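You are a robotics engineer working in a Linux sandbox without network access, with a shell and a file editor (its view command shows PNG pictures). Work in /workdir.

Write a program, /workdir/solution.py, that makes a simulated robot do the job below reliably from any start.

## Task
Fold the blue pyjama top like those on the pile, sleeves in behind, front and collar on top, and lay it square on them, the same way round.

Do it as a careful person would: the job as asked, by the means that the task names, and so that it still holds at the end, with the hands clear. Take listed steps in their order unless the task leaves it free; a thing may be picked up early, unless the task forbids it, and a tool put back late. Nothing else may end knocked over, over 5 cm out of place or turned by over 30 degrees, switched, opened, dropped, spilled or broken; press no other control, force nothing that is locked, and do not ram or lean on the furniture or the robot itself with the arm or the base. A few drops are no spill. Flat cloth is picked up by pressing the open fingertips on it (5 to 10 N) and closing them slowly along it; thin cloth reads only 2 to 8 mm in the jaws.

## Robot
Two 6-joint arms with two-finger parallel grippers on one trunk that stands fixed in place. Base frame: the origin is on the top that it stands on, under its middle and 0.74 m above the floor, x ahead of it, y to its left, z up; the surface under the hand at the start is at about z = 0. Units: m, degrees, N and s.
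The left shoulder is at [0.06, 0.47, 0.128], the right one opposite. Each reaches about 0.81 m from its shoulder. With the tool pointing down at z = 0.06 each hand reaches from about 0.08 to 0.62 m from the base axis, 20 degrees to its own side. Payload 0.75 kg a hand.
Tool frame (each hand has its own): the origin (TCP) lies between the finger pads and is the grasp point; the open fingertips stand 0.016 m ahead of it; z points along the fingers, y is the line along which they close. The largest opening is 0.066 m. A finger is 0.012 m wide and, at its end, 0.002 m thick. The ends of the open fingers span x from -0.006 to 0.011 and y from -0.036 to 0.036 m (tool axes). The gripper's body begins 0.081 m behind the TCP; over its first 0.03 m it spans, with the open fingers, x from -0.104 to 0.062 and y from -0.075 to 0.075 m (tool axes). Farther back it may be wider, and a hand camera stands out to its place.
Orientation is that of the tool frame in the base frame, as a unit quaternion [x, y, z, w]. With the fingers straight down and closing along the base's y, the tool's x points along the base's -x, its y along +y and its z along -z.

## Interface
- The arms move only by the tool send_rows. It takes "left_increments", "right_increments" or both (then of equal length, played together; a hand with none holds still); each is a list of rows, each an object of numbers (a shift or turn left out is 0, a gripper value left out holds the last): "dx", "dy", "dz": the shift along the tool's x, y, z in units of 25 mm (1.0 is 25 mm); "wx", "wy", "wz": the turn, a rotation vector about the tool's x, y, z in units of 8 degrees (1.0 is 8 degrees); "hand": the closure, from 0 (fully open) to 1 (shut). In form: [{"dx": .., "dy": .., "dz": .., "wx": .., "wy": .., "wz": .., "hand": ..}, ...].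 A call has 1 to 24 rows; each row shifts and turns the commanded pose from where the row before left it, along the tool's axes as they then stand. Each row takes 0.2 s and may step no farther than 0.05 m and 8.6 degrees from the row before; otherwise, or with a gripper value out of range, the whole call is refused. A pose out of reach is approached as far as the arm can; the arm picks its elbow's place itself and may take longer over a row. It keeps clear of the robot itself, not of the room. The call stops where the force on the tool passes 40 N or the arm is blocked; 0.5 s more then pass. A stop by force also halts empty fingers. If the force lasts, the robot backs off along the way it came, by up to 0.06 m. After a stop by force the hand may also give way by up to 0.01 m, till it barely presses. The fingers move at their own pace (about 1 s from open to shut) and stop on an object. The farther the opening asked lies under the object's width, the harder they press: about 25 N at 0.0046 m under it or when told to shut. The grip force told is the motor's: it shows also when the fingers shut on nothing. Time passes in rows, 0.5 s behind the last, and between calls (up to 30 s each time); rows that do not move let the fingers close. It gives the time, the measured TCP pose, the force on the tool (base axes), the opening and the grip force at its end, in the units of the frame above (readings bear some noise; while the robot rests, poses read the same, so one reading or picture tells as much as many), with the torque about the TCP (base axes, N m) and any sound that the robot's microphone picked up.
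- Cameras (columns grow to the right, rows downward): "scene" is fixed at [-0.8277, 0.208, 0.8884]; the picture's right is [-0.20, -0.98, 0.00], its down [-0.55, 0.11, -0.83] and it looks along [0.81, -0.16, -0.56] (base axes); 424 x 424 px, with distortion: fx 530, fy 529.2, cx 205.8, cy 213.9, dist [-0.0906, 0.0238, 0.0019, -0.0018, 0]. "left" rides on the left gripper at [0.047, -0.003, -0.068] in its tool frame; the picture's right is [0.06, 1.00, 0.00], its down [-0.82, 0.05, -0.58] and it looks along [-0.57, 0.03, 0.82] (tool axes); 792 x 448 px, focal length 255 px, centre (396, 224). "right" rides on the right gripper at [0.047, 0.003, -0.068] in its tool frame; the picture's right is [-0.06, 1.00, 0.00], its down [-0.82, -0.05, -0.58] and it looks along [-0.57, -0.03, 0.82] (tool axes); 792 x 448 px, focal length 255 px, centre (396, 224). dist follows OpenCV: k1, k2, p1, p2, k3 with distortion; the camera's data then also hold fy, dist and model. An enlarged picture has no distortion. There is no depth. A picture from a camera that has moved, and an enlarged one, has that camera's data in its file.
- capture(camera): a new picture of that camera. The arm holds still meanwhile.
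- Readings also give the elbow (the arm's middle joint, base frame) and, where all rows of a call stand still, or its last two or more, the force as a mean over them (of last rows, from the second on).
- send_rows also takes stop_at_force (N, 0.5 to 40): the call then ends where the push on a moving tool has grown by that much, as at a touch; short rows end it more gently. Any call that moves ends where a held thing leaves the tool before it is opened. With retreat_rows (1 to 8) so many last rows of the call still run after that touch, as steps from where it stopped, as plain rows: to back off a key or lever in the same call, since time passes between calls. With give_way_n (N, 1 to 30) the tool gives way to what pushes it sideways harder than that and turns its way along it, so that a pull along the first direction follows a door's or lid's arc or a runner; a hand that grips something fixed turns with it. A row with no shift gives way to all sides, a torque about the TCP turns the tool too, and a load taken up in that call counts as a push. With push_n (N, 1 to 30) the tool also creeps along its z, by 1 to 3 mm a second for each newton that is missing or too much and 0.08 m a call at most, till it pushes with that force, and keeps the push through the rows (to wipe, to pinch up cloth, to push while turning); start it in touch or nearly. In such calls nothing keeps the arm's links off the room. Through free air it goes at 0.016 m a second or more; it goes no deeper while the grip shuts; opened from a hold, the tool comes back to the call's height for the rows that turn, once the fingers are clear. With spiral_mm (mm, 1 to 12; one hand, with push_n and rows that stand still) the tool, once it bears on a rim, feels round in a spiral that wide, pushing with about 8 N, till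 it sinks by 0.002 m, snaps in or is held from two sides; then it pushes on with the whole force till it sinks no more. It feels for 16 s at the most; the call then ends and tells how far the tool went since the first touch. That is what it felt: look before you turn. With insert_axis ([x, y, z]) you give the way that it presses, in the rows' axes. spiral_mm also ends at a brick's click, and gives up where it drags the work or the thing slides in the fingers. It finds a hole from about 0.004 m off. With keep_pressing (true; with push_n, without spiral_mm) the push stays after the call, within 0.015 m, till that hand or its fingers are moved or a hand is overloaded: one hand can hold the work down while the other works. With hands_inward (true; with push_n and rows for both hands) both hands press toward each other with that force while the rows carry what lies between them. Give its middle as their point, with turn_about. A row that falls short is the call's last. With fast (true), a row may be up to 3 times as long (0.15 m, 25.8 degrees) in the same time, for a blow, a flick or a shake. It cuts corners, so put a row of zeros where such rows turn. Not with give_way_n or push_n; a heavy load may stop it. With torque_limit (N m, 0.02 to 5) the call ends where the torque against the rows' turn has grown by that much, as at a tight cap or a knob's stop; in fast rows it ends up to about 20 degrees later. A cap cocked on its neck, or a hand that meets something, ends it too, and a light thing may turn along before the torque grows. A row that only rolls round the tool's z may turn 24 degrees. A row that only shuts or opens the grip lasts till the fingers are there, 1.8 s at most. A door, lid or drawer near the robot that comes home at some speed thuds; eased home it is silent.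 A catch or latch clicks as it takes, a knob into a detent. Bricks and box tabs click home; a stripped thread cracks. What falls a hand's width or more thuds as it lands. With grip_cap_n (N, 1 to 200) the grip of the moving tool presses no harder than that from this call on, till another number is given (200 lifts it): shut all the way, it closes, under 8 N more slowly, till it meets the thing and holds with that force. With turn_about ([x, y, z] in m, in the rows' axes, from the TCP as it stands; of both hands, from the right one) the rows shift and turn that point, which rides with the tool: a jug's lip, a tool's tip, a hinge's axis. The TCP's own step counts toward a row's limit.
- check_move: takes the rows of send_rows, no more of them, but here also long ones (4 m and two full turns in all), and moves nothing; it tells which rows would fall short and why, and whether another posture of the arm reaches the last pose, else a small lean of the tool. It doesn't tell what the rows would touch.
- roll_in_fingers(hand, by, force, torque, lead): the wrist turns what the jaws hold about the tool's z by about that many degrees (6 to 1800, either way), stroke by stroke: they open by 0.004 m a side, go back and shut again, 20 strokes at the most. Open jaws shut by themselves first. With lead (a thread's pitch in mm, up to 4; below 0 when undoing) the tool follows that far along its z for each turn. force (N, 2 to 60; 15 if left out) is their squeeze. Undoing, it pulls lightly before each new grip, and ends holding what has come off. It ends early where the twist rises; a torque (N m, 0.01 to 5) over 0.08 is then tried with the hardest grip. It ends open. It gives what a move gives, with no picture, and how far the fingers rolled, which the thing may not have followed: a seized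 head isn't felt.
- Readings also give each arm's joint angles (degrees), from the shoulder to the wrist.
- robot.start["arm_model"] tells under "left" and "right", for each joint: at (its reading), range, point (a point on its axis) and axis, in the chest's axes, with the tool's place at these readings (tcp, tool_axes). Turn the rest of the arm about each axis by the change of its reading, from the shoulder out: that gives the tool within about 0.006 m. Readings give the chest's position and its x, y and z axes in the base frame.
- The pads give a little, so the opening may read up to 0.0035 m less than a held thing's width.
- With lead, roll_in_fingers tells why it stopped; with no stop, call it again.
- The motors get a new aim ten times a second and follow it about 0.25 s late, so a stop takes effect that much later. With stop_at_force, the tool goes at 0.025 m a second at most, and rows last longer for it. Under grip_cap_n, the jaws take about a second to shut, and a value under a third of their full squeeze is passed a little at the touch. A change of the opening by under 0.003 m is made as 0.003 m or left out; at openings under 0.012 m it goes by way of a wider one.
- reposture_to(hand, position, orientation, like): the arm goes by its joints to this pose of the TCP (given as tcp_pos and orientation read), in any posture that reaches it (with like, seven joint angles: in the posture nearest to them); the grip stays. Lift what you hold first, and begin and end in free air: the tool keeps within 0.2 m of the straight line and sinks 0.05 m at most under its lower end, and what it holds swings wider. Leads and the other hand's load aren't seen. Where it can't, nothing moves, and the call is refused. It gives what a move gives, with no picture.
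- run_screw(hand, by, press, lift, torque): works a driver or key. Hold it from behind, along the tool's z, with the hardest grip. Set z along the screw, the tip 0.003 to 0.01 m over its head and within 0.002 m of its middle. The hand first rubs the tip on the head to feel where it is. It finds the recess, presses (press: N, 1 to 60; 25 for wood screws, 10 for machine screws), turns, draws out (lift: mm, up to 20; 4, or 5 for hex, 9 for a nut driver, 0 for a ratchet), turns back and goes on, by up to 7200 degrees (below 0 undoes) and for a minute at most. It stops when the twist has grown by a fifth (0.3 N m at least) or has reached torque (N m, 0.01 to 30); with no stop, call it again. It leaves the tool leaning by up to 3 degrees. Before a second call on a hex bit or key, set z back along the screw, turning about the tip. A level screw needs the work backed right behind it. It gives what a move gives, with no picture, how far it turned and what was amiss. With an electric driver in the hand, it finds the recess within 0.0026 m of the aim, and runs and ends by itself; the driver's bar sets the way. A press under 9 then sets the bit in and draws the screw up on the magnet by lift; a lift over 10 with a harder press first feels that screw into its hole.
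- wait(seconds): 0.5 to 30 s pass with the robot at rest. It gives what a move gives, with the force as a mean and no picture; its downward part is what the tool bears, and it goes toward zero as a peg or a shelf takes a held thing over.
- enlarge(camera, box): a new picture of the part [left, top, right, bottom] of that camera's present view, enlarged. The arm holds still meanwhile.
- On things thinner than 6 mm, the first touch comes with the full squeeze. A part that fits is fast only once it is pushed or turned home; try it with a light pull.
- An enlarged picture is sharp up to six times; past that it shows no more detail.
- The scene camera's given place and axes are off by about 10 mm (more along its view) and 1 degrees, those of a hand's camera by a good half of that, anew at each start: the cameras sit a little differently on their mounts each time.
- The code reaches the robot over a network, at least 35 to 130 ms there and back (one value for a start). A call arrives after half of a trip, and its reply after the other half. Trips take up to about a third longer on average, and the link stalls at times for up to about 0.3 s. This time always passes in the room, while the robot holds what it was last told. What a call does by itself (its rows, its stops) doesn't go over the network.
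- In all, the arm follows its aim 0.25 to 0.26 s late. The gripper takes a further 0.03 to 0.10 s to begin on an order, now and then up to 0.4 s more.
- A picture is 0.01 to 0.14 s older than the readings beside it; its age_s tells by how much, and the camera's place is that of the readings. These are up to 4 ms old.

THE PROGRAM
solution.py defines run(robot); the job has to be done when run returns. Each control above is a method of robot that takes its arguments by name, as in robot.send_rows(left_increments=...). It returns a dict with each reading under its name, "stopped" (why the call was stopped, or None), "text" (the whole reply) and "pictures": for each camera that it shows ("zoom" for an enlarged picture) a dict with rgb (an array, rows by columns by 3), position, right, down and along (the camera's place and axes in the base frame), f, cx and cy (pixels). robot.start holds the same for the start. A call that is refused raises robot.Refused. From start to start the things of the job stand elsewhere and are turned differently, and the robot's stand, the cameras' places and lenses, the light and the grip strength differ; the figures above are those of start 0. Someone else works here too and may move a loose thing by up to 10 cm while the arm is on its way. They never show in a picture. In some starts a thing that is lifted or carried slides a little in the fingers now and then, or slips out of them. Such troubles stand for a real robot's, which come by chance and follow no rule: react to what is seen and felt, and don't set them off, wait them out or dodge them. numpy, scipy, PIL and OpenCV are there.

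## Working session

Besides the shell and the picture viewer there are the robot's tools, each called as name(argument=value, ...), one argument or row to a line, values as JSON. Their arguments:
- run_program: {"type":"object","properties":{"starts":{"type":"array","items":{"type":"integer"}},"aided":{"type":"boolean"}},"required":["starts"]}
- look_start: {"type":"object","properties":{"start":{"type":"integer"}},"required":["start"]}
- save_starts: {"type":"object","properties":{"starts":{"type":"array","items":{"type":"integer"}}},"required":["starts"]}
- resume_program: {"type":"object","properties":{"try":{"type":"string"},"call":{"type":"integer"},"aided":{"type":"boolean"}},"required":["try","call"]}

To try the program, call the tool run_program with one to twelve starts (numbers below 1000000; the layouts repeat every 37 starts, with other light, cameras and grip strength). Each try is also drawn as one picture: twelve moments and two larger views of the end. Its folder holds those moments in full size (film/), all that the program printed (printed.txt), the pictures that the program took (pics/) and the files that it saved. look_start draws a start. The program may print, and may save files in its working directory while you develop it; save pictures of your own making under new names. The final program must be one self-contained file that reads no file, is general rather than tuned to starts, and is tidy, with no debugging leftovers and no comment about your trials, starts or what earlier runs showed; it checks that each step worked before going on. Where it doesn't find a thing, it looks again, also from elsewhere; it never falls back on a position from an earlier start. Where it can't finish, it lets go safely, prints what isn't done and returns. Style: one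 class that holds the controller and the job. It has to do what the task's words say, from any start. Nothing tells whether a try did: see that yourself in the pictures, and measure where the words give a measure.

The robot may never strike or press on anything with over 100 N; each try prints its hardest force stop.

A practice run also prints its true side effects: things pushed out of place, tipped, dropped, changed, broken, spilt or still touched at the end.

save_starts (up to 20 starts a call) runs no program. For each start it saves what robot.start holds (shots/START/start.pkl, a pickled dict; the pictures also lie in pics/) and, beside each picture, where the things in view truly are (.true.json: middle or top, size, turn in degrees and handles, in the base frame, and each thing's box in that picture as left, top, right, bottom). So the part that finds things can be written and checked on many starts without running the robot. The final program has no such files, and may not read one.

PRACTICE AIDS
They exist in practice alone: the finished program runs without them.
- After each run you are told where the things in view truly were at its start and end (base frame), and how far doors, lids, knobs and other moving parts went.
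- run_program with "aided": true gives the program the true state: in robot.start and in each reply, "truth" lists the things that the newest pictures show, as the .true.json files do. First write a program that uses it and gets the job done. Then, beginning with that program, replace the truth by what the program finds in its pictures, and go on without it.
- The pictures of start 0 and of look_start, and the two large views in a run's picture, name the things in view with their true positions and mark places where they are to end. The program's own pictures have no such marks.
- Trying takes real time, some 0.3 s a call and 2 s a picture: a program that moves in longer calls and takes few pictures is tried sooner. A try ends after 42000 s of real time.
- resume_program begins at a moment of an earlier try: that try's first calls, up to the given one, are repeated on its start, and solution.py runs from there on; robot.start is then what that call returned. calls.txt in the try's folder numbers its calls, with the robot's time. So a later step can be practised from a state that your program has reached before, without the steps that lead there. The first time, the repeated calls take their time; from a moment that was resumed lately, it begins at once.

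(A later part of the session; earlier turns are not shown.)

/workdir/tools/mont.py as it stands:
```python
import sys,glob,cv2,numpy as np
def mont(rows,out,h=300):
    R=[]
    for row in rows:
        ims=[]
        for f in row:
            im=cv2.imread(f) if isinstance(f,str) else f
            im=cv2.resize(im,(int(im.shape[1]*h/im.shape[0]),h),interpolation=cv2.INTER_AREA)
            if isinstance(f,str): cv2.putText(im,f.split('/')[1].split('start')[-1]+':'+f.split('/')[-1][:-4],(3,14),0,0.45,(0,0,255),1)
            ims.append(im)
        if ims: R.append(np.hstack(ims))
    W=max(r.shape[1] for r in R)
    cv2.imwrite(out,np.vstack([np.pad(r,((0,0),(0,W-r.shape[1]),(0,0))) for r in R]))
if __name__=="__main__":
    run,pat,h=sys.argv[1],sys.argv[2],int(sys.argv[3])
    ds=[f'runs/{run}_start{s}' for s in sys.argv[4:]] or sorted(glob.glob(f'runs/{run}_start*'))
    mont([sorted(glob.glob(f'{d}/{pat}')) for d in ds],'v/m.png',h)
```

```bash
cd /workdir; for s in 111 112 113 114 115 116 117 118 119 120 123 125; do echo "== $s $(head -1 runs/016_start$s/log.txt)"; grep "^TOP\|^half\|^align\|^\[pinch\|^spread\|^fold\|RESULT" runs/016_start$s/log.txt | sed "s/'origin.*'length'/L/; s/wall=[0-9]* | l \[[^]]*\] e\[[^]]*\]//; s/| r \[[^]]*\] e\[[^]]*\]//" | cut -c1-170; done; python3 tools/pk.py 016 'L*,yoke*,A*' 290 a 111 112 113 114 115 116;  python3 tools/pk.py 016 'L*,yoke*,A*' 290 b 117 118 119 120 123 125
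```

```text
== 111 {'NECK_TURN': 0, 'NECK_OPENING': 0.018, 'NECK_FORCE': 2.5, 'EASE': 0.02}
[pinch True] #114 t=133.8  F[1.8, 1.2, 7.2] g3.7  F[-2.7, -5.8, 8.8] g4.4
half 0.37500000000000006
spread True
TOP {L: 0.234, 'star': 0.061, 'skew': 0.002, 'waves': [0.001, 0.004], 'hem': [-0.143, 0.132], 'shoulders': [0.118, 0.118]}
[pinch False] #141 t=167.7  F[-0.2, -1.7, 4.6] g1.5  F[-1.1, -1.1, 6.1] g0.0
align False
TOP {L: 0.23, 'star': 0.06, 'skew': 0.011, 'waves': [0.001, 0.004], 'hem': [-0.143, 0.134], 'shoulders': [0.119, 0.118]}
[pinch True] #154 t=187.3  F[-0.2, 0.1, 5.0] g1.9  F[1.2, 2.4, 6.9] g5.9
align True
TOP {L: 0.2, 'star': 0.089, 'skew': 0.01, 'waves': [0.001, 0.004], 'hem': [-0.142, 0.136], 'shoulders': [0.133, 0.135]}
[pinch True] #174 t=216.1  F[1.7, -1.6, 8.8] g3.7  F[-2.0, -3.4, 9.4] g3.7
fold True
RESULT in pile axes: corners [[-0.081, -0.113], [0.071, -0.114], [0.095, 0.07], [-0.076, 0.1]] own [[-0.106, -0.077], [0.058, -0.006], [0.048, 0.05], [-0.076, 0.1], [0.00
== 112 {'NECK_TURN': 0, 'NECK_OPENING': 0.024, 'NECK_FORCE': 2.5, 'EASE': 0.035}
[pinch True] #121 t=134.7  F[-7.5, 10.3, 7.7] g5.0  F[-0.8, -1.8, 9.5] g4.0
half 0.3440000000000001
spread True
TOP {L: 0.231, 'star': 0.06, 'skew': 0.022, 'waves': [0.001, 0.005], 'hem': [-0.141, 0.137], 'shoulders': [0.118, 0.114]}
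[pinch False] #147 t=170.5  F[1.3, -4.9, 5.4] g5.4  F[-0.4, 0.9, 4.8] g0.0
align False
TOP {L: 0.227, 'star': 0.059, 'skew': 0.043, 'waves': [0.002, 0.005], 'hem': [-0.141, 0.138], 'shoulders': [0.117, 0.112]}
[pinch False] #160 t=193.8  F[-0.3, 1.1, 5.5] g4.3  F[-0.3, 0.3, 4.5] g0.0
align False
TOP {L: 0.229, 'star': 0.059, 'skew': 0.029, 'waves': [0.002, 0.005], 'hem': [-0.141, 0.136], 'shoulders': [0.118, 0.111]}
== 113 {'NECK_TURN': 0, 'NECK_OPENING': 0.03, 'NECK_FORCE': 2.5, 'EASE': 0.05}
[pinch True] #135 t=159.1  F[1.7, 1.6, 8.5] g6.3  F[-1.0, -0.8, 0.9] g4.0
half 0.32900000000000007
spread True
TOP {L: 0.228, 'star': 0.064, 'skew': -0.032, 'waves': [0.001, 0.006], 'hem': [-0.134, 0.142], 'shoulders': [0.116, 0.108]}
[pinch True] #161 t=196.0  F[-2.6, 6.9, 4.5] g3.8  F[0.5, 0.1, 6.1] g1.9
align True
TOP {L: 0.2, 'star': 0.089, 'skew': -0.034, 'waves': [0.003, 0.009], 'hem': [-0.136, 0.139], 'shoulders': [0.125, 0.117]}
== 114 {'NECK_TURN': 0, 'NECK_OPENING': 0.018, 'NECK_FORCE': 6.0, 'EASE': 0.0, 'HALF_MOST': 0.35}
[pinch True] #114 t=126.0  F[-0.7, 2.2, 10.4] g3.0  F[-2.3, -5.7, 0.7] g5.7
half 0.34700000000000003
spread True
TOP {L: 0.234, 'star': 0.061, 'skew': -0.01, 'waves': [0.002, 0.003], 'hem': [-0.141, 0.131], 'shoulders': [0.119, 0.119]}
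[pinch False] #138 t=159.5  F[3.6, -2.5, 10.1] g0.0  F[-6.5, -11.1, 8.8] g0.0
align False
TOP {L: 0.227, 'star': 0.06, 'skew': -0.046, 'waves': [0.002, 0.006], 'hem': [-0.138, 0.128], 'shoulders': [0.117, 0.12]}
[pinch False] #151 t=174.8  F[-1.1, 0.1, 9.1] g0.0  F[-8.0, -10.7, 8.7] g0.0
align False
TOP {L: 0.224, 'star': 0.06, 'skew': -0.041, 'waves': [0.001, 0.007], 'hem': [-0.138, 0.128], 'shoulders': [0.118, 0.118]}
== 115 {'NECK_TURN': 0, 'NECK_OPENING': 0.024, 'NECK_FORCE': 6.0, 'EASE': 0.02}
[pinch True] #121 t=143.4  F[-6.6, 7.2, 9.9] g5.9  F[-2.1, -2.8, 9.9] g4.3
half 0.35900000000000004
spread True
TOP {L: 0.214, 'star': 0.057, 'skew': -0.103, 'waves': [0.008, 0.004], 'hem': [-0.123, 0.151], 'shoulders': [0.146, 0.12]}
[pinch True] #147 t=178.1  F[-2.1, 6.4, 8.8] g2.2  F[0.4, -0.4, 11.5] g1.6
align True
TOP {L: 0.196, 'star': 0.089, 'skew': -0.069, 'waves': [0.009, 0.004], 'hem': [-0.127, 0.149], 'shoulders': [0.152, 0.118]}
== 116 {'NECK_TURN': 0, 'NECK_OPENING': 0.03, 'NECK_FORCE': 6.0, 'EASE': 0.035}
[pinch True] #122 t=142.9  F[0.5, 0.4, -0.1] g3.4  F[0.8, 1.0, 0.2] g5.4
half 0.3600000000000001
spread True
TOP {L: 0.23, 'star': 0.06, 'skew': -0.025, 'waves': [0.003, 0.014], 'hem': [-0.136, 0.127], 'shoulders': [0.174, 0.118]}
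[pinch True] #149 t=180.7  F[-3.1, 11.1, 7.7] g3.8  F[3.4, 2.3, 10.1] g6.2
align True
TOP {L: 0.201, 'star': 0.089, 'skew': -0.063, 'waves': [0.005, 0.008], 'hem': [-0.139, 0.129], 'shoulders': [0.174, 0.131]}
== 117 {'NECK_TURN': 90, 'NECK_OPENING': 0.018, 'NECK_FORCE': 2.5, 'EASE': 0.05}
[pinch True] #107 t=107.5  F[-0.2, 0.1, 22.3] g4.1  F[-7.8, -18.3, 8.0] g5.2
half 0.281
spread True
TOP {L: 0.233, 'star': 0.06, 'skew': 0.066, 'waves': [0.006, 0.039], 'hem': [-0.146, 0.134], 'shoulders': [0.073, 0.113]}
[pinch True] #130 t=137.7  F[-1.7, 2.6, 8.2] g3.3  F[-0.5, -2.0, 6.9] g4.2
half 0.265
spread True
TOP {L: 0.228, 'star': 0.145, 'skew': 0.338, 'waves': [0.002, 0.018], 'hem': [-0.124, 0.19], 'shoulders': [0.269, 0.112]}
== 118 {'NECK_TURN': 90, 'NECK_OPENING': 0.024, 'NECK_FORCE': 2.5, 'EASE': 0.0, 'HALF_MOST': 0.35}
[pinch True] #127 t=153.8  F[-2.2, 6.0, 9.3] g5.0  F[-0.9, -2.9, 8.7] g5.0
half 0.34700000000000003
spread True
TOP {L: 0.227, 'star': 0.063, 'skew': -0.019, 'waves': [0.001, 0.005], 'hem': [-0.133, 0.131], 'shoulders': [0.118, 0.118]}
[pinch True] #151 t=188.6  F[2.3, -12.2, 7.2] g3.2  F[1.4, 0.7, 5.0] g3.8
align True
TOP {L: 0.2, 'star': 0.089, 'skew': -0.03, 'waves': [0.002, 0.004], 'hem': [-0.138, 0.13], 'shoulders': [0.121, 0.125]}
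== 119 {'NECK_TURN': 90, 'NECK_OPENING': 0.03, 'NECK_FORCE': 2.5, 'EASE': 0.02}
[pinch True] #135 t=164.7  F[-3.5, -0.5, 13.1] g4.8  F[-1.6, -1.7, 3.2] g3.5
half 0.37500000000000006
spread True
TOP None
[pinch False] #162 t=207.0  F[0.8, 0.9, 10.3] g0.0  F[-0.1, -3.0, 10.4] g2.6
spread False
TOP None
== 120 {'NECK_TURN': 90, 'NECK_OPENING': 0.018, 'NECK_FORCE': 6.0, 'EASE': 0.035}
[pinch True] #129 t=147.1  F[0.2, -1.7, 1.8] g4.8  F[-0.2, -1.2, 0.4] g4.8
half 0.3600000000000001
spread True
TOP {L: 0.226, 'star': 0.065, 'skew': -0.035, 'waves': [0.002, 0.004], 'hem': [-0.13, 0.14], 'shoulders': [0.129, 0.114]}
[pinch False] #156 t=184.3  F[1.7, -10.4, 8.6] g0.0  F[-1.2, 0.0, 8.3] g2.3
align False
TOP {L: 0.227, 'star': 0.065, 'skew': -0.032, 'waves': [0.002, 0.005], 'hem': [-0.127, 0.143], 'shoulders': [0.135, 0.114]}
[pinch False] #169 t=203.7  F[-2.4, 7.0, 8.2] g0.0  F[2.1, 3.3, 8.7] g5.5
align False
TOP {L: 0.226, 'star': 0.064, 'skew': -0.008, 'waves': [0.0, 0.005], 'hem': [-0.124, 0.144], 'shoulders': [0.136, 0.116]}
== 123 {'NECK_TURN': 90, 'NECK_OPENING': 0.024, 'NECK_FORCE': 6.0, 'EASE': 0.05}
[pinch True] #121 t=145.8  F[-2.6, 0.8, 11.2] g6.2  F[1.0, -5.4, 10.0] g4.7
half 0.3450000000000001
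spread True
TOP {L: 0.235, 'star': 0.06, 'skew': 0.022, 'waves': [0.002, 0.008], 'hem': [-0.15, 0.124], 'shoulders': [0.073, 0.118]}
[pinch False] #149 t=183.6  F[0.9, -1.8, 11.8] g0.0  F[-6.4, -14.0, 7.7] g0.0
align False
TOP {L: 0.233, 'star': 0.06, 'skew': 0.026, 'waves': [0.002, 0.019], 'hem': [-0.148, 0.124], 'shoulders': [0.075, 0.118]}
== 125 {'NECK_TURN': 90, 'NECK_OPENING': 0.03, 'NECK_FORCE': 6.0, 'EASE': 0.0, 'HALF_MOST': 0.35}
[pinch True] #121 t=132.5  F[-7.6, 2.4, 9.2] g4.8  F[-6.1, -8.6, 15.4] g3.6
half 0.34700000000000003
spread True
TOP {L: 0.229, 'star': 0.064, 'skew': -0.045, 'waves': [0.002, 0.006], 'hem': [-0.127, 0.139], 'shoulders': [0.136, 0.116]}
[pinch True] #145 t=168.9  F[-3.1, 6.3, 8.6] g4.7  F[-0.7, 2.0, 8.2] g3.6
align True
TOP {L: 0.198, 'star': 0.09, 'skew': -0.046, 'waves': [0.002, 0.003], 'hem': [-0.133, 0.137], 'shoulders': [0.137, 0.119]}
```

View /workdir/v/a.png

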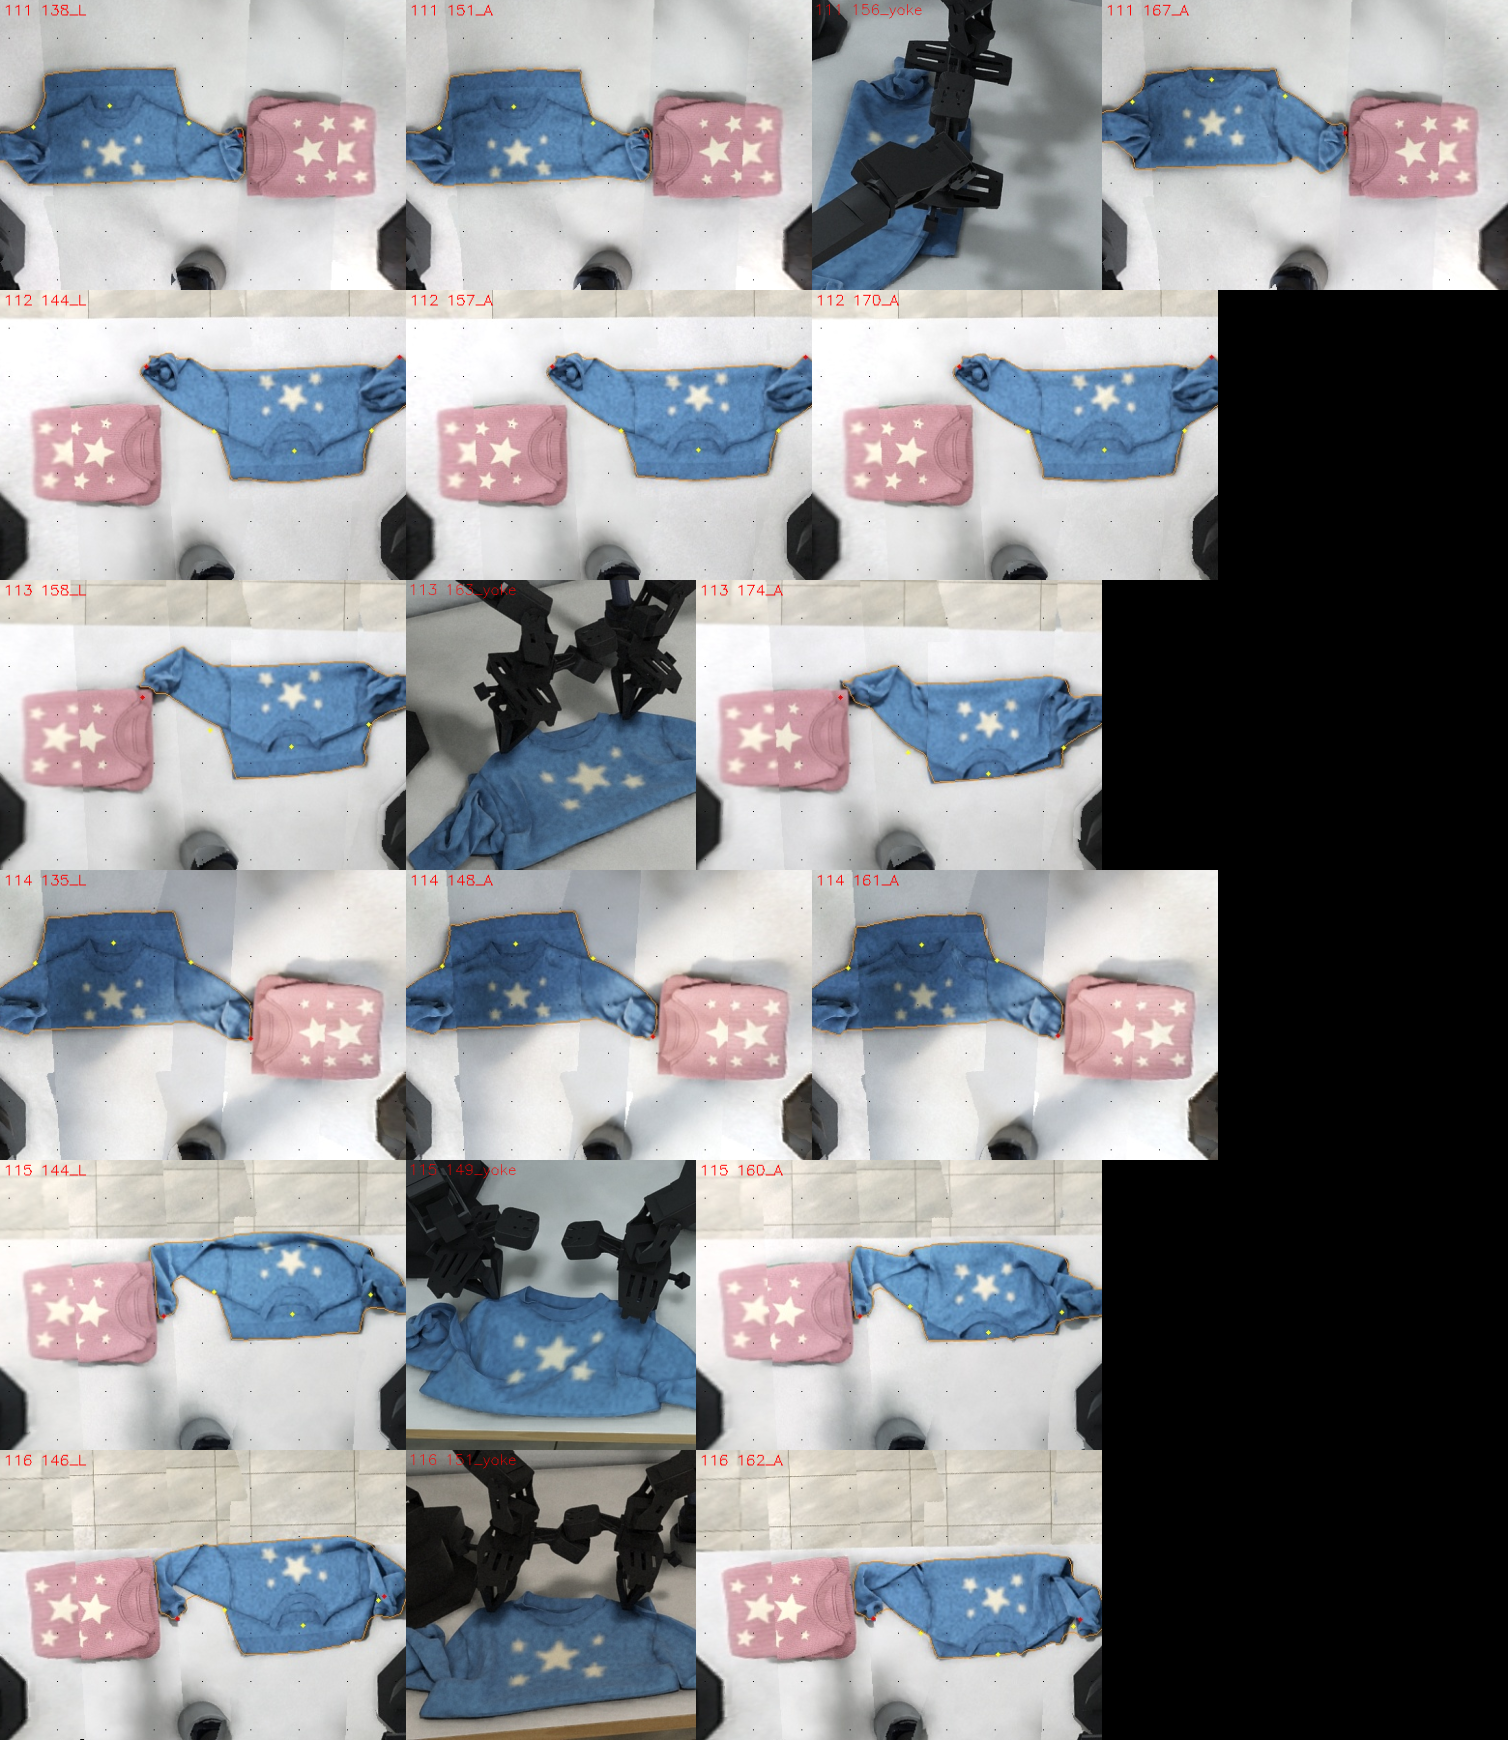

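View /workdir/v/b.png

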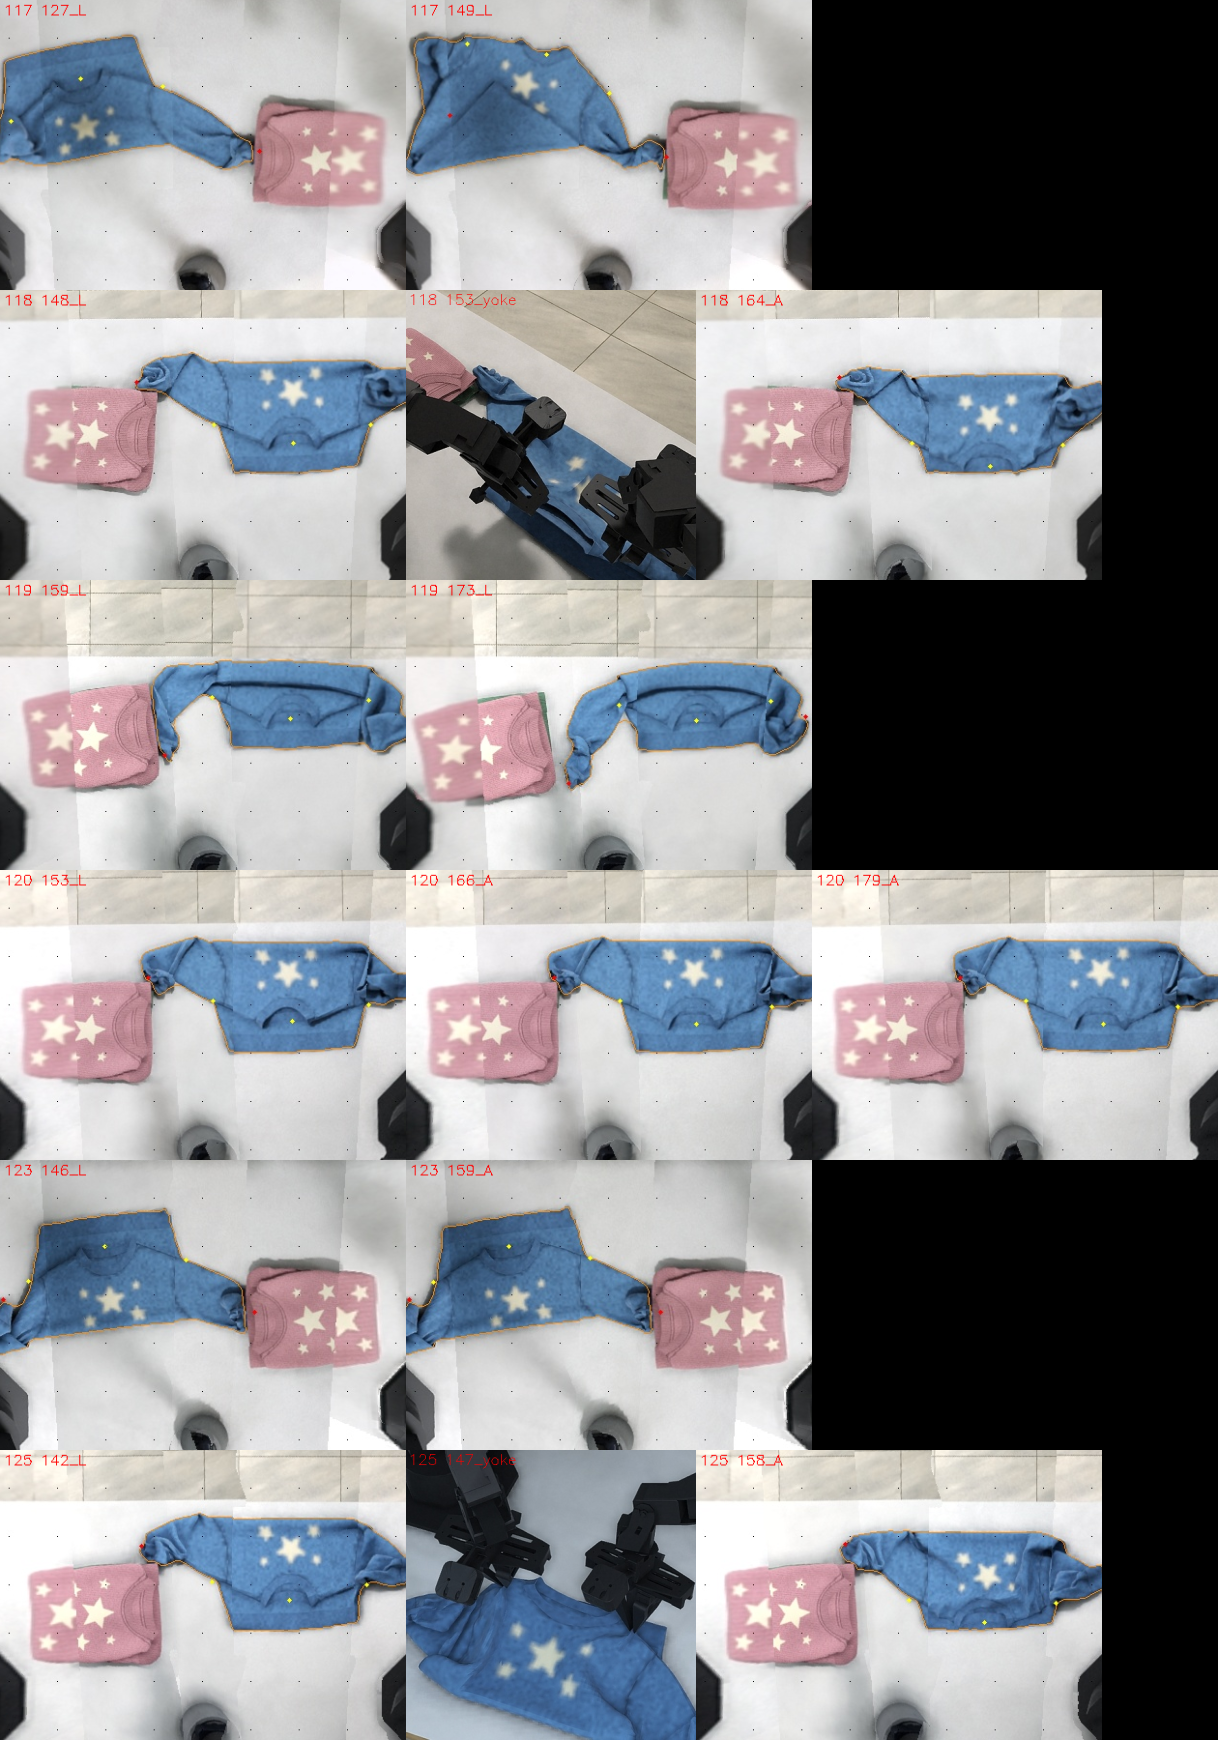

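```bash
cd /workdir; python3 tools/pk.py 016 'hang,z1,z2,z3,end,side' 420 a 111; grep -A12 "pinch True\] #174" runs/016_start111/log.txt | cut -c1-250; grep RESULT runs/016_start111/log.txt; grep "^TOP" runs/016_start1*/log.txt | cut -c1-120; ls runs/016_start1{11,13,15,16,18,25}/k*; grep "wall" runs/016_start111/log.txt | cut -c1-50
```

```text
[pinch True] #174 t=216.1 wall=1575 | l [0.405 0.098 0.021] e[1. 1. 8.] F[1.7, -1.6, 8.8] g3.7 | r [0.256 0.088 0.023] e[ 2. -3.  9.] F[-2.0, -3.4, 9.4] g3.7
[hang] #178 t=225.9 wall=1683 | l [ 0.22  -0.077  0.566] e[-7.  1. -4.] F[-3.2, 5.9, -6.5] g3.3 | r [ 0.227 -0.238  0.636] e[-5. -3.  3.] F[-3.4, 0.7, -10.7] g3.3
      truth [[0.157, -0.24, 0.104], [0.269, -0.181, 0.325], [0.221, -0.115, 0.547], [0.183, -0.128, 0.354]] [0.244, -0.09, 0.494] 0.638 [[0.194, -0.304, 0.374], [0.211, -0.314, 0.369], [0.243, -0.086, 0.458], [0.215, -0.074, 0.573]]
[z1] #180 t=228.8 wall=1710 | l [ 0.333 -0.069  0.437] e[-7.  1.  4.] F[-1.7, 2.2, -0.3] g3.3 | r [ 0.341 -0.236  0.482] e[-5. -5.  6.] F[0.6, 0.2, 3.0] g3.3
      truth [[0.173, -0.278, 0.047], [0.413, -0.194, 0.161], [0.34, -0.096, 0.403], [0.319, -0.104, 0.203]] [0.356, -0.062, 0.355] 0.478 [[0.172, -0.282, 0.046], [0.307, -0.296, 0.204], [0.42, -0.204, 0.161], [0.349, -0.057, 0.309]]
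[z2] #182 t=232.2 wall=1747 | l [ 0.159 -0.129  0.272] e[-2.  3.  1.] F[0.4, 0.4, 2.0] g3.3 | r [ 0.168 -0.294  0.275] e[ 2. -1.  2.] F[3.3, 4.0, 3.2] g3.3
      truth [[0.173, -0.278, 0.046], [0.33, -0.198, 0.056], [0.153, -0.151, 0.225], [0.186, -0.101, 0.063]] [0.175, -0.113, 0.186] 0.282 [[0.131, -0.166, 0.198], [0.181, -0.321, 0.144], [0.347, -0.228, 0.055], [0.204, -0.103, 0.054]]
[z3] #184 t=235.8 wall=1804 | l [ 0.357 -0.122  0.099] e[-6.  3. -3.] F[-5.9, 10.1, -0.8] g3.3 | r [ 0.366 -0.29   0.107] e[-4. -7.  4.] F[-6.3, -2.5, 0.0] g3.3
      truth [[0.174, -0.28, 0.048], [0.332, -0.198, 0.057], [0.325, -0.14, 0.07], [0.191, -0.102, 0.065]] [0.277, -0.11, 0.062] 0.114 [[0.174, -0.284, 0.046], [0.366, -0.303, 0.087], [0.353, -0.112, 0.091], [0.191, -0.102, 0.065]]
fold True
[side] #195 t=251.0 wall=1846 | l [0.33  0.524 0.359] e[-0.  4. -1.] F[4.8, 0.2, 3.5] g65.9 | r [ 0.331 -0.525  0.359] e[ 1. -5. -1.] F[4.1, 0.3, 3.9] g65.9
      truth [[0.174, -0.28, 0.047], [0.332, -0.198, 0.055], [0.318, -0.143, 0.058], [0.191, -0.102, 0.063]] [0.274, -0.111, 0.055] 0.113 [[0.201, -0.314, 0.079], [0.353, -0.305, 0.059], [0.364, -0.12, 0.064], [0.191, -0.102, 0.063]]
RESULT in pile axes: corners [[-0.081, -0.113], [0.071, -0.114], [0.095, 0.07], [-0.076, 0.1]] own [[-0.106, -0.077], [0.058, -0.006], [0.048, 0.05], [-0.076, 0.1], [0.006, 0.085]] {'centre': [0.26, -0.227, 0.072], 'top_z': 0.113, 'lies_open': 0.22}
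RESULT in pile axes: corners [[-0.081, -0.113], [0.071, -0.114], [0.095, 0.07], [-0.076, 0.1]] own [[-0.106, -0.077], [0.058, -0.006], [0.048, 0.05], [-0.076, 0.1], [0.006, 0.085]] {'centre': [0.26, -0.227, 0.072], 'top_z': 0.113, 'lies_open': 0.22}
runs/016_start111/log.txt:TOP {'origin': [0.201, 0.188], 'axes': [[0.999, -0.041], [0.041, 0.999]], 'length': 0.234, 'st
runs/016_start111/log.txt:TOP {'origin': [0.202, 0.188], 'axes': [[0.999, -0.048], [0.048, 0.999]], 'length': 0.23, 'sta
runs/016_start111/log.txt:TOP {'origin': [0.235, 0.191], 'axes': [[0.999, -0.033], [0.033, 0.999]], 'length': 0.2, 'star
runs/016_start112/log.txt:TOP {'origin': [0.417, -0.186], 'axes': [[-0.999, 0.049], [-0.049, -0.999]], 'length': 0.231, 
runs/016_start112/log.txt:TOP {'origin': [0.416, -0.187], 'axes': [[-0.999, 0.048], [-0.048, -0.999]], 'length': 0.227, 
runs/016_start112/log.txt:TOP {'origin': [0.416, -0.188], 'axes': [[-0.999, 0.051], [-0.051, -0.999]], 'length': 0.229, 
runs/016_start113/log.txt:TOP {'origin': [0.405, -0.186], 'axes': [[-0.999, 0.048], [-0.048, -0.999]], 'length': 0.228, 
runs/016_start113/log.txt:TOP {'origin': [0.371, -0.188], 'axes': [[-0.998, 0.065], [-0.065, -0.998]], 'length': 0.2, 's
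runs/016_start114/log.txt:TOP {'origin': [0.255, 0.185], 'axes': [[0.999, -0.045], [0.045, 0.999]], 'length': 0.234, 'st
runs/016_start114/log.txt:TOP {'origin': [0.258, 0.188], 'axes': [[0.998, -0.059], [0.059, 0.998]], 'length': 0.227, 'st
runs/016_start114/log.txt:TOP {'origin': [0.256, 0.189], 'axes': [[0.998, -0.057], [0.057, 0.998]], 'length': 0.224, 'st
runs/016_start115/log.txt:TOP {'origin': [0.426, -0.183], 'axes': [[-0.999, -0.043], [0.043, -0.999]], 'length': 0.214, 
runs/016_start115/log.txt:TOP {'origin': [0.405, -0.18], 'axes': [[-1.0, -0.019], [0.019, -1.0]], 'length': 0.196, 'star
runs/016_start116/log.txt:TOP {'origin': [0.394, -0.194], 'axes': [[-0.998, 0.064], [-0.064, -0.998]], 'length': 0.23, '
runs/016_start116/log.txt:TOP {'origin': [0.358, -0.201], 'axes': [[-0.999, 0.054], [-0.054, -0.999]], 'length': 0.201, 
runs/016_start117/log.txt:TOP {'origin': [0.254, 0.242], 'axes': [[0.986, -0.167], [0.167, 0.986]], 'length': 0.233, 'st
runs/016_start117/log.txt:TOP {'origin': [0.258, 0.174], 'axes': [[0.989, -0.148], [0.148, 0.989]], 'length': 0.228, 'st
runs/016_start118/log.txt:TOP {'origin': [0.431, -0.188], 'axes': [[-1.0, 0.025], [-0.025, -1.0]], 'length': 0.227, 'sta
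runs/016_start118/log.txt:TOP {'origin': [0.403, -0.188], 'axes': [[-1.0, 0.011], [-0.011, -1.0]], 'length': 0.2, 'star'
runs/016_start119/log.txt:TOP None
runs/016_start119/log.txt:TOP None
runs/016_start120/log.txt:TOP {'origin': [0.43, -0.177], 'axes': [[-1.0, 0.002], [-0.002, -1.0]], 'length': 0.226, 'star
runs/016_start120/log.txt:TOP {'origin': [0.432, -0.177], 'axes': [[-1.0, -0.003], [0.003, -1.0]], 'length': 0.227, 'sta
runs/016_start120/log.txt:TOP {'origin': [0.432, -0.178], 'axes': [[-1.0, 0.0], [-0.0, -1.0]], 'length': 0.226, 'star': 
runs/016_start123/log.txt:TOP {'origin': [0.228, 0.19], 'axes': [[0.992, -0.125], [0.125, 0.992]], 'length': 0.235, 'sta
runs/016_start123/log.txt:TOP {'origin': [0.23, 0.191], 'axes': [[0.99, -0.142], [0.142, 0.99]], 'length': 0.233, 'star'
runs/016_start125/log.txt:TOP {'origin': [0.438, -0.183], 'axes': [[-1.0, 0.001], [-0.001, -1.0]], 'length': 0.229, 'sta
runs/016_start125/log.txt:TOP {'origin': [0.408, -0.184], 'axes': [[-1.0, -0.006], [0.006, -1.0]], 'length': 0.198, 'sta
runs/016_start111/k078_68.3.pkl
runs/016_start111/k111_125.9.pkl
runs/016_start111/k138_160.5.pkl
runs/016_start111/k151_177.1.pkl
runs/016_start111/k167_199.1.pkl
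runs/016_start113/k079_62.1.pkl
runs/016_start113/k132_146.4.pkl
runs/016_start113/k158_185.2.pkl
runs/016_start113/k174_206.8.pkl
runs/016_start115/k079_66.6.pkl
runs/016_start115/k118_130.1.pkl
runs/016_start115/k144_172.1.pkl
runs/016_start115/k160_190.3.pkl
runs/016_start116/k079_65.8.pkl
runs/016_start116/k118_131.0.pkl
runs/016_start116/k146_169.8.pkl
runs/016_start116/k162_192.1.pkl
runs/016_start118/k078_63.4.pkl
runs/016_start118/k124_141.8.pkl
runs/016_start118/k148_178.3.pkl
runs/016_start118/k164_205.1.pkl
runs/016_start125/k079_59.6.pkl
runs/016_start125/k118_123.1.pkl
runs/016_start125/k142_158.0.pkl
runs/016_start125/k158_179.8.pkl
[cal] #70 t=59.0 wall=82 | l [0.309 0.628 0.211] e
[heap] #78 t=68.3 wall=94 | l [0.305 0.396 0.336] 
[heap] #111 t=125.9 wall=189 | l [0.308 0.464 0.34
[pinch True] #114 t=133.8 wall=330 | l [0.157 0.24
[taut] #125 t=145.0 wall=745 | l [0.315 0.532 0.42
[L] #138 t=160.5 wall=991 | l [0.304 0.46  0.345] 
[pinch False] #141 t=167.7 wall=1070 | l [0.345 0.
[A] #151 t=177.1 wall=1152 | l [0.302 0.462 0.343]
[pinch True] #154 t=187.3 wall=1307 | l [0.343 0.2
[yoke] #156 t=189.2 wall=1349 | l [0.388 0.29  0.0
[A] #167 t=199.1 wall=1419 | l [0.3   0.464 0.347]
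[pinch True] #174 t=216.1 wall=1575 | l [0.405 0.0
[hang] #178 t=225.9 wall=1683 | l [ 0.22  -0.077  
[z1] #180 t=228.8 wall=1710 | l [ 0.333 -0.069  0.
[z2] #182 t=232.2 wall=1747 | l [ 0.159 -0.129  0.
[z3] #184 t=235.8 wall=1804 | l [ 0.357 -0.122  0.
[side] #195 t=251.0 wall=1846 | l [0.33  0.524 0.3
```

View /workdir/v/a.png

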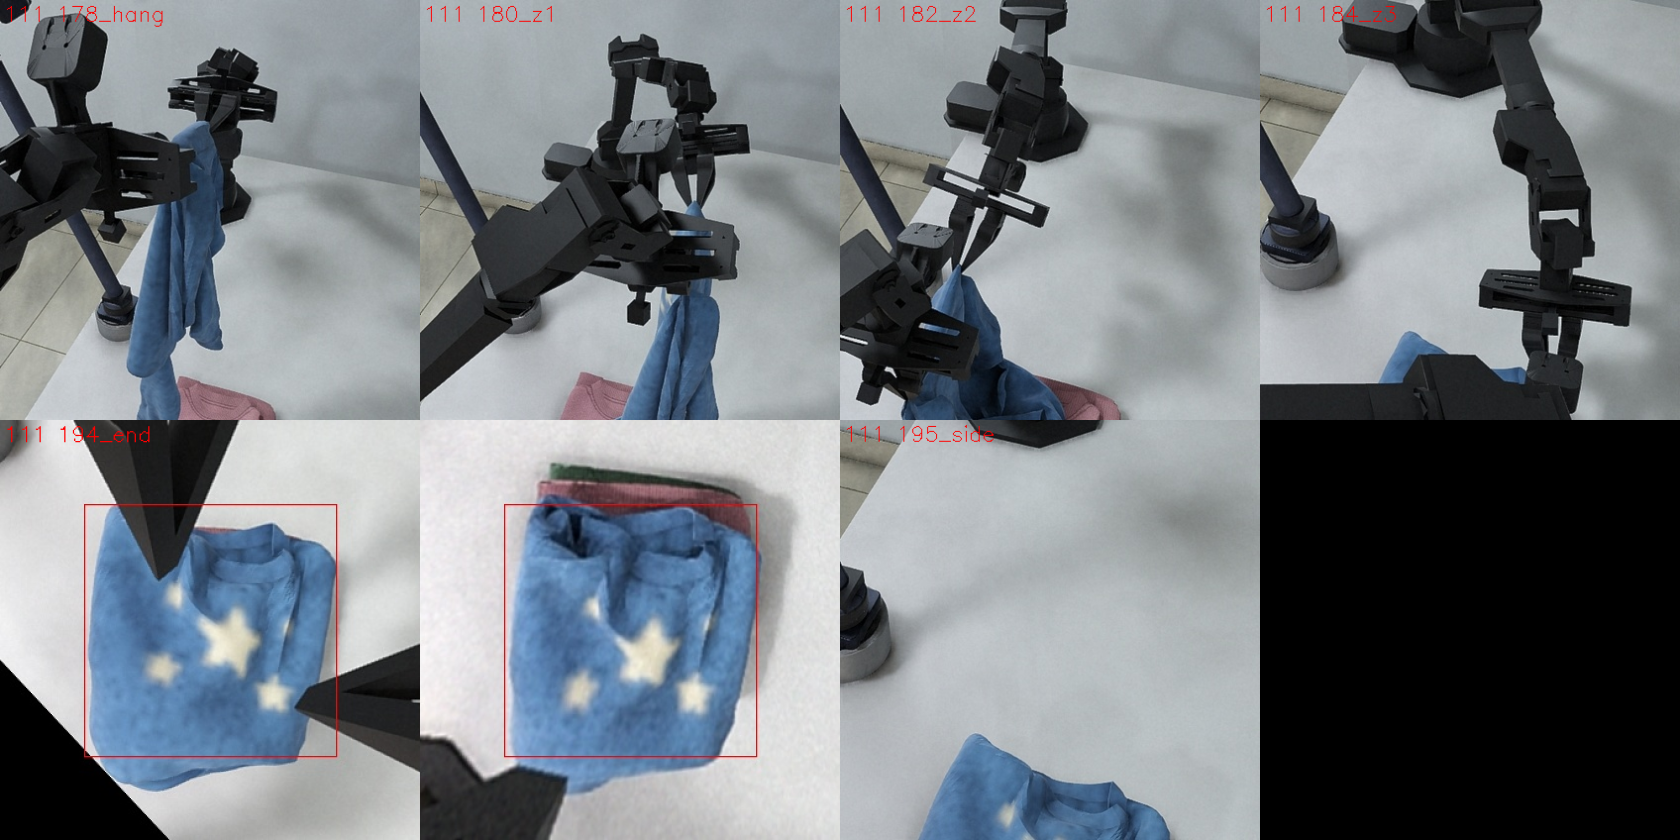

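```bash
cd /workdir && ls && cat build.sh && wc -l src/*.py
```

```text
__pycache__
build.sh
old
pics
runs
shots
solution.py
src
start0
tools
v
#!/bin/bash
# build.sh EXPERIMENT : development build
cd /workdir; cat src/a_head.py src/b_ctrl.py src/c[0-9]_*.py src/dev.py src/$1.py > solution.py; cp solution.py tools/sol.py; python3 -m py_compile solution.py && date
  384 src/a_head.py
  452 src/b_ctrl.py
  114 src/c1_push.py
   73 src/c2_spread.py
   51 src/c3_fold.py
  124 src/dev.py
   27 src/e10.py
    8 src/e11.py
   26 src/e12.py
   27 src/e13.py
   22 src/e4.py
   27 src/e5.py
   90 src/e6.py
  112 src/e7.py
   69 src/e8.py
   31 src/e9.py
 1637 total
```

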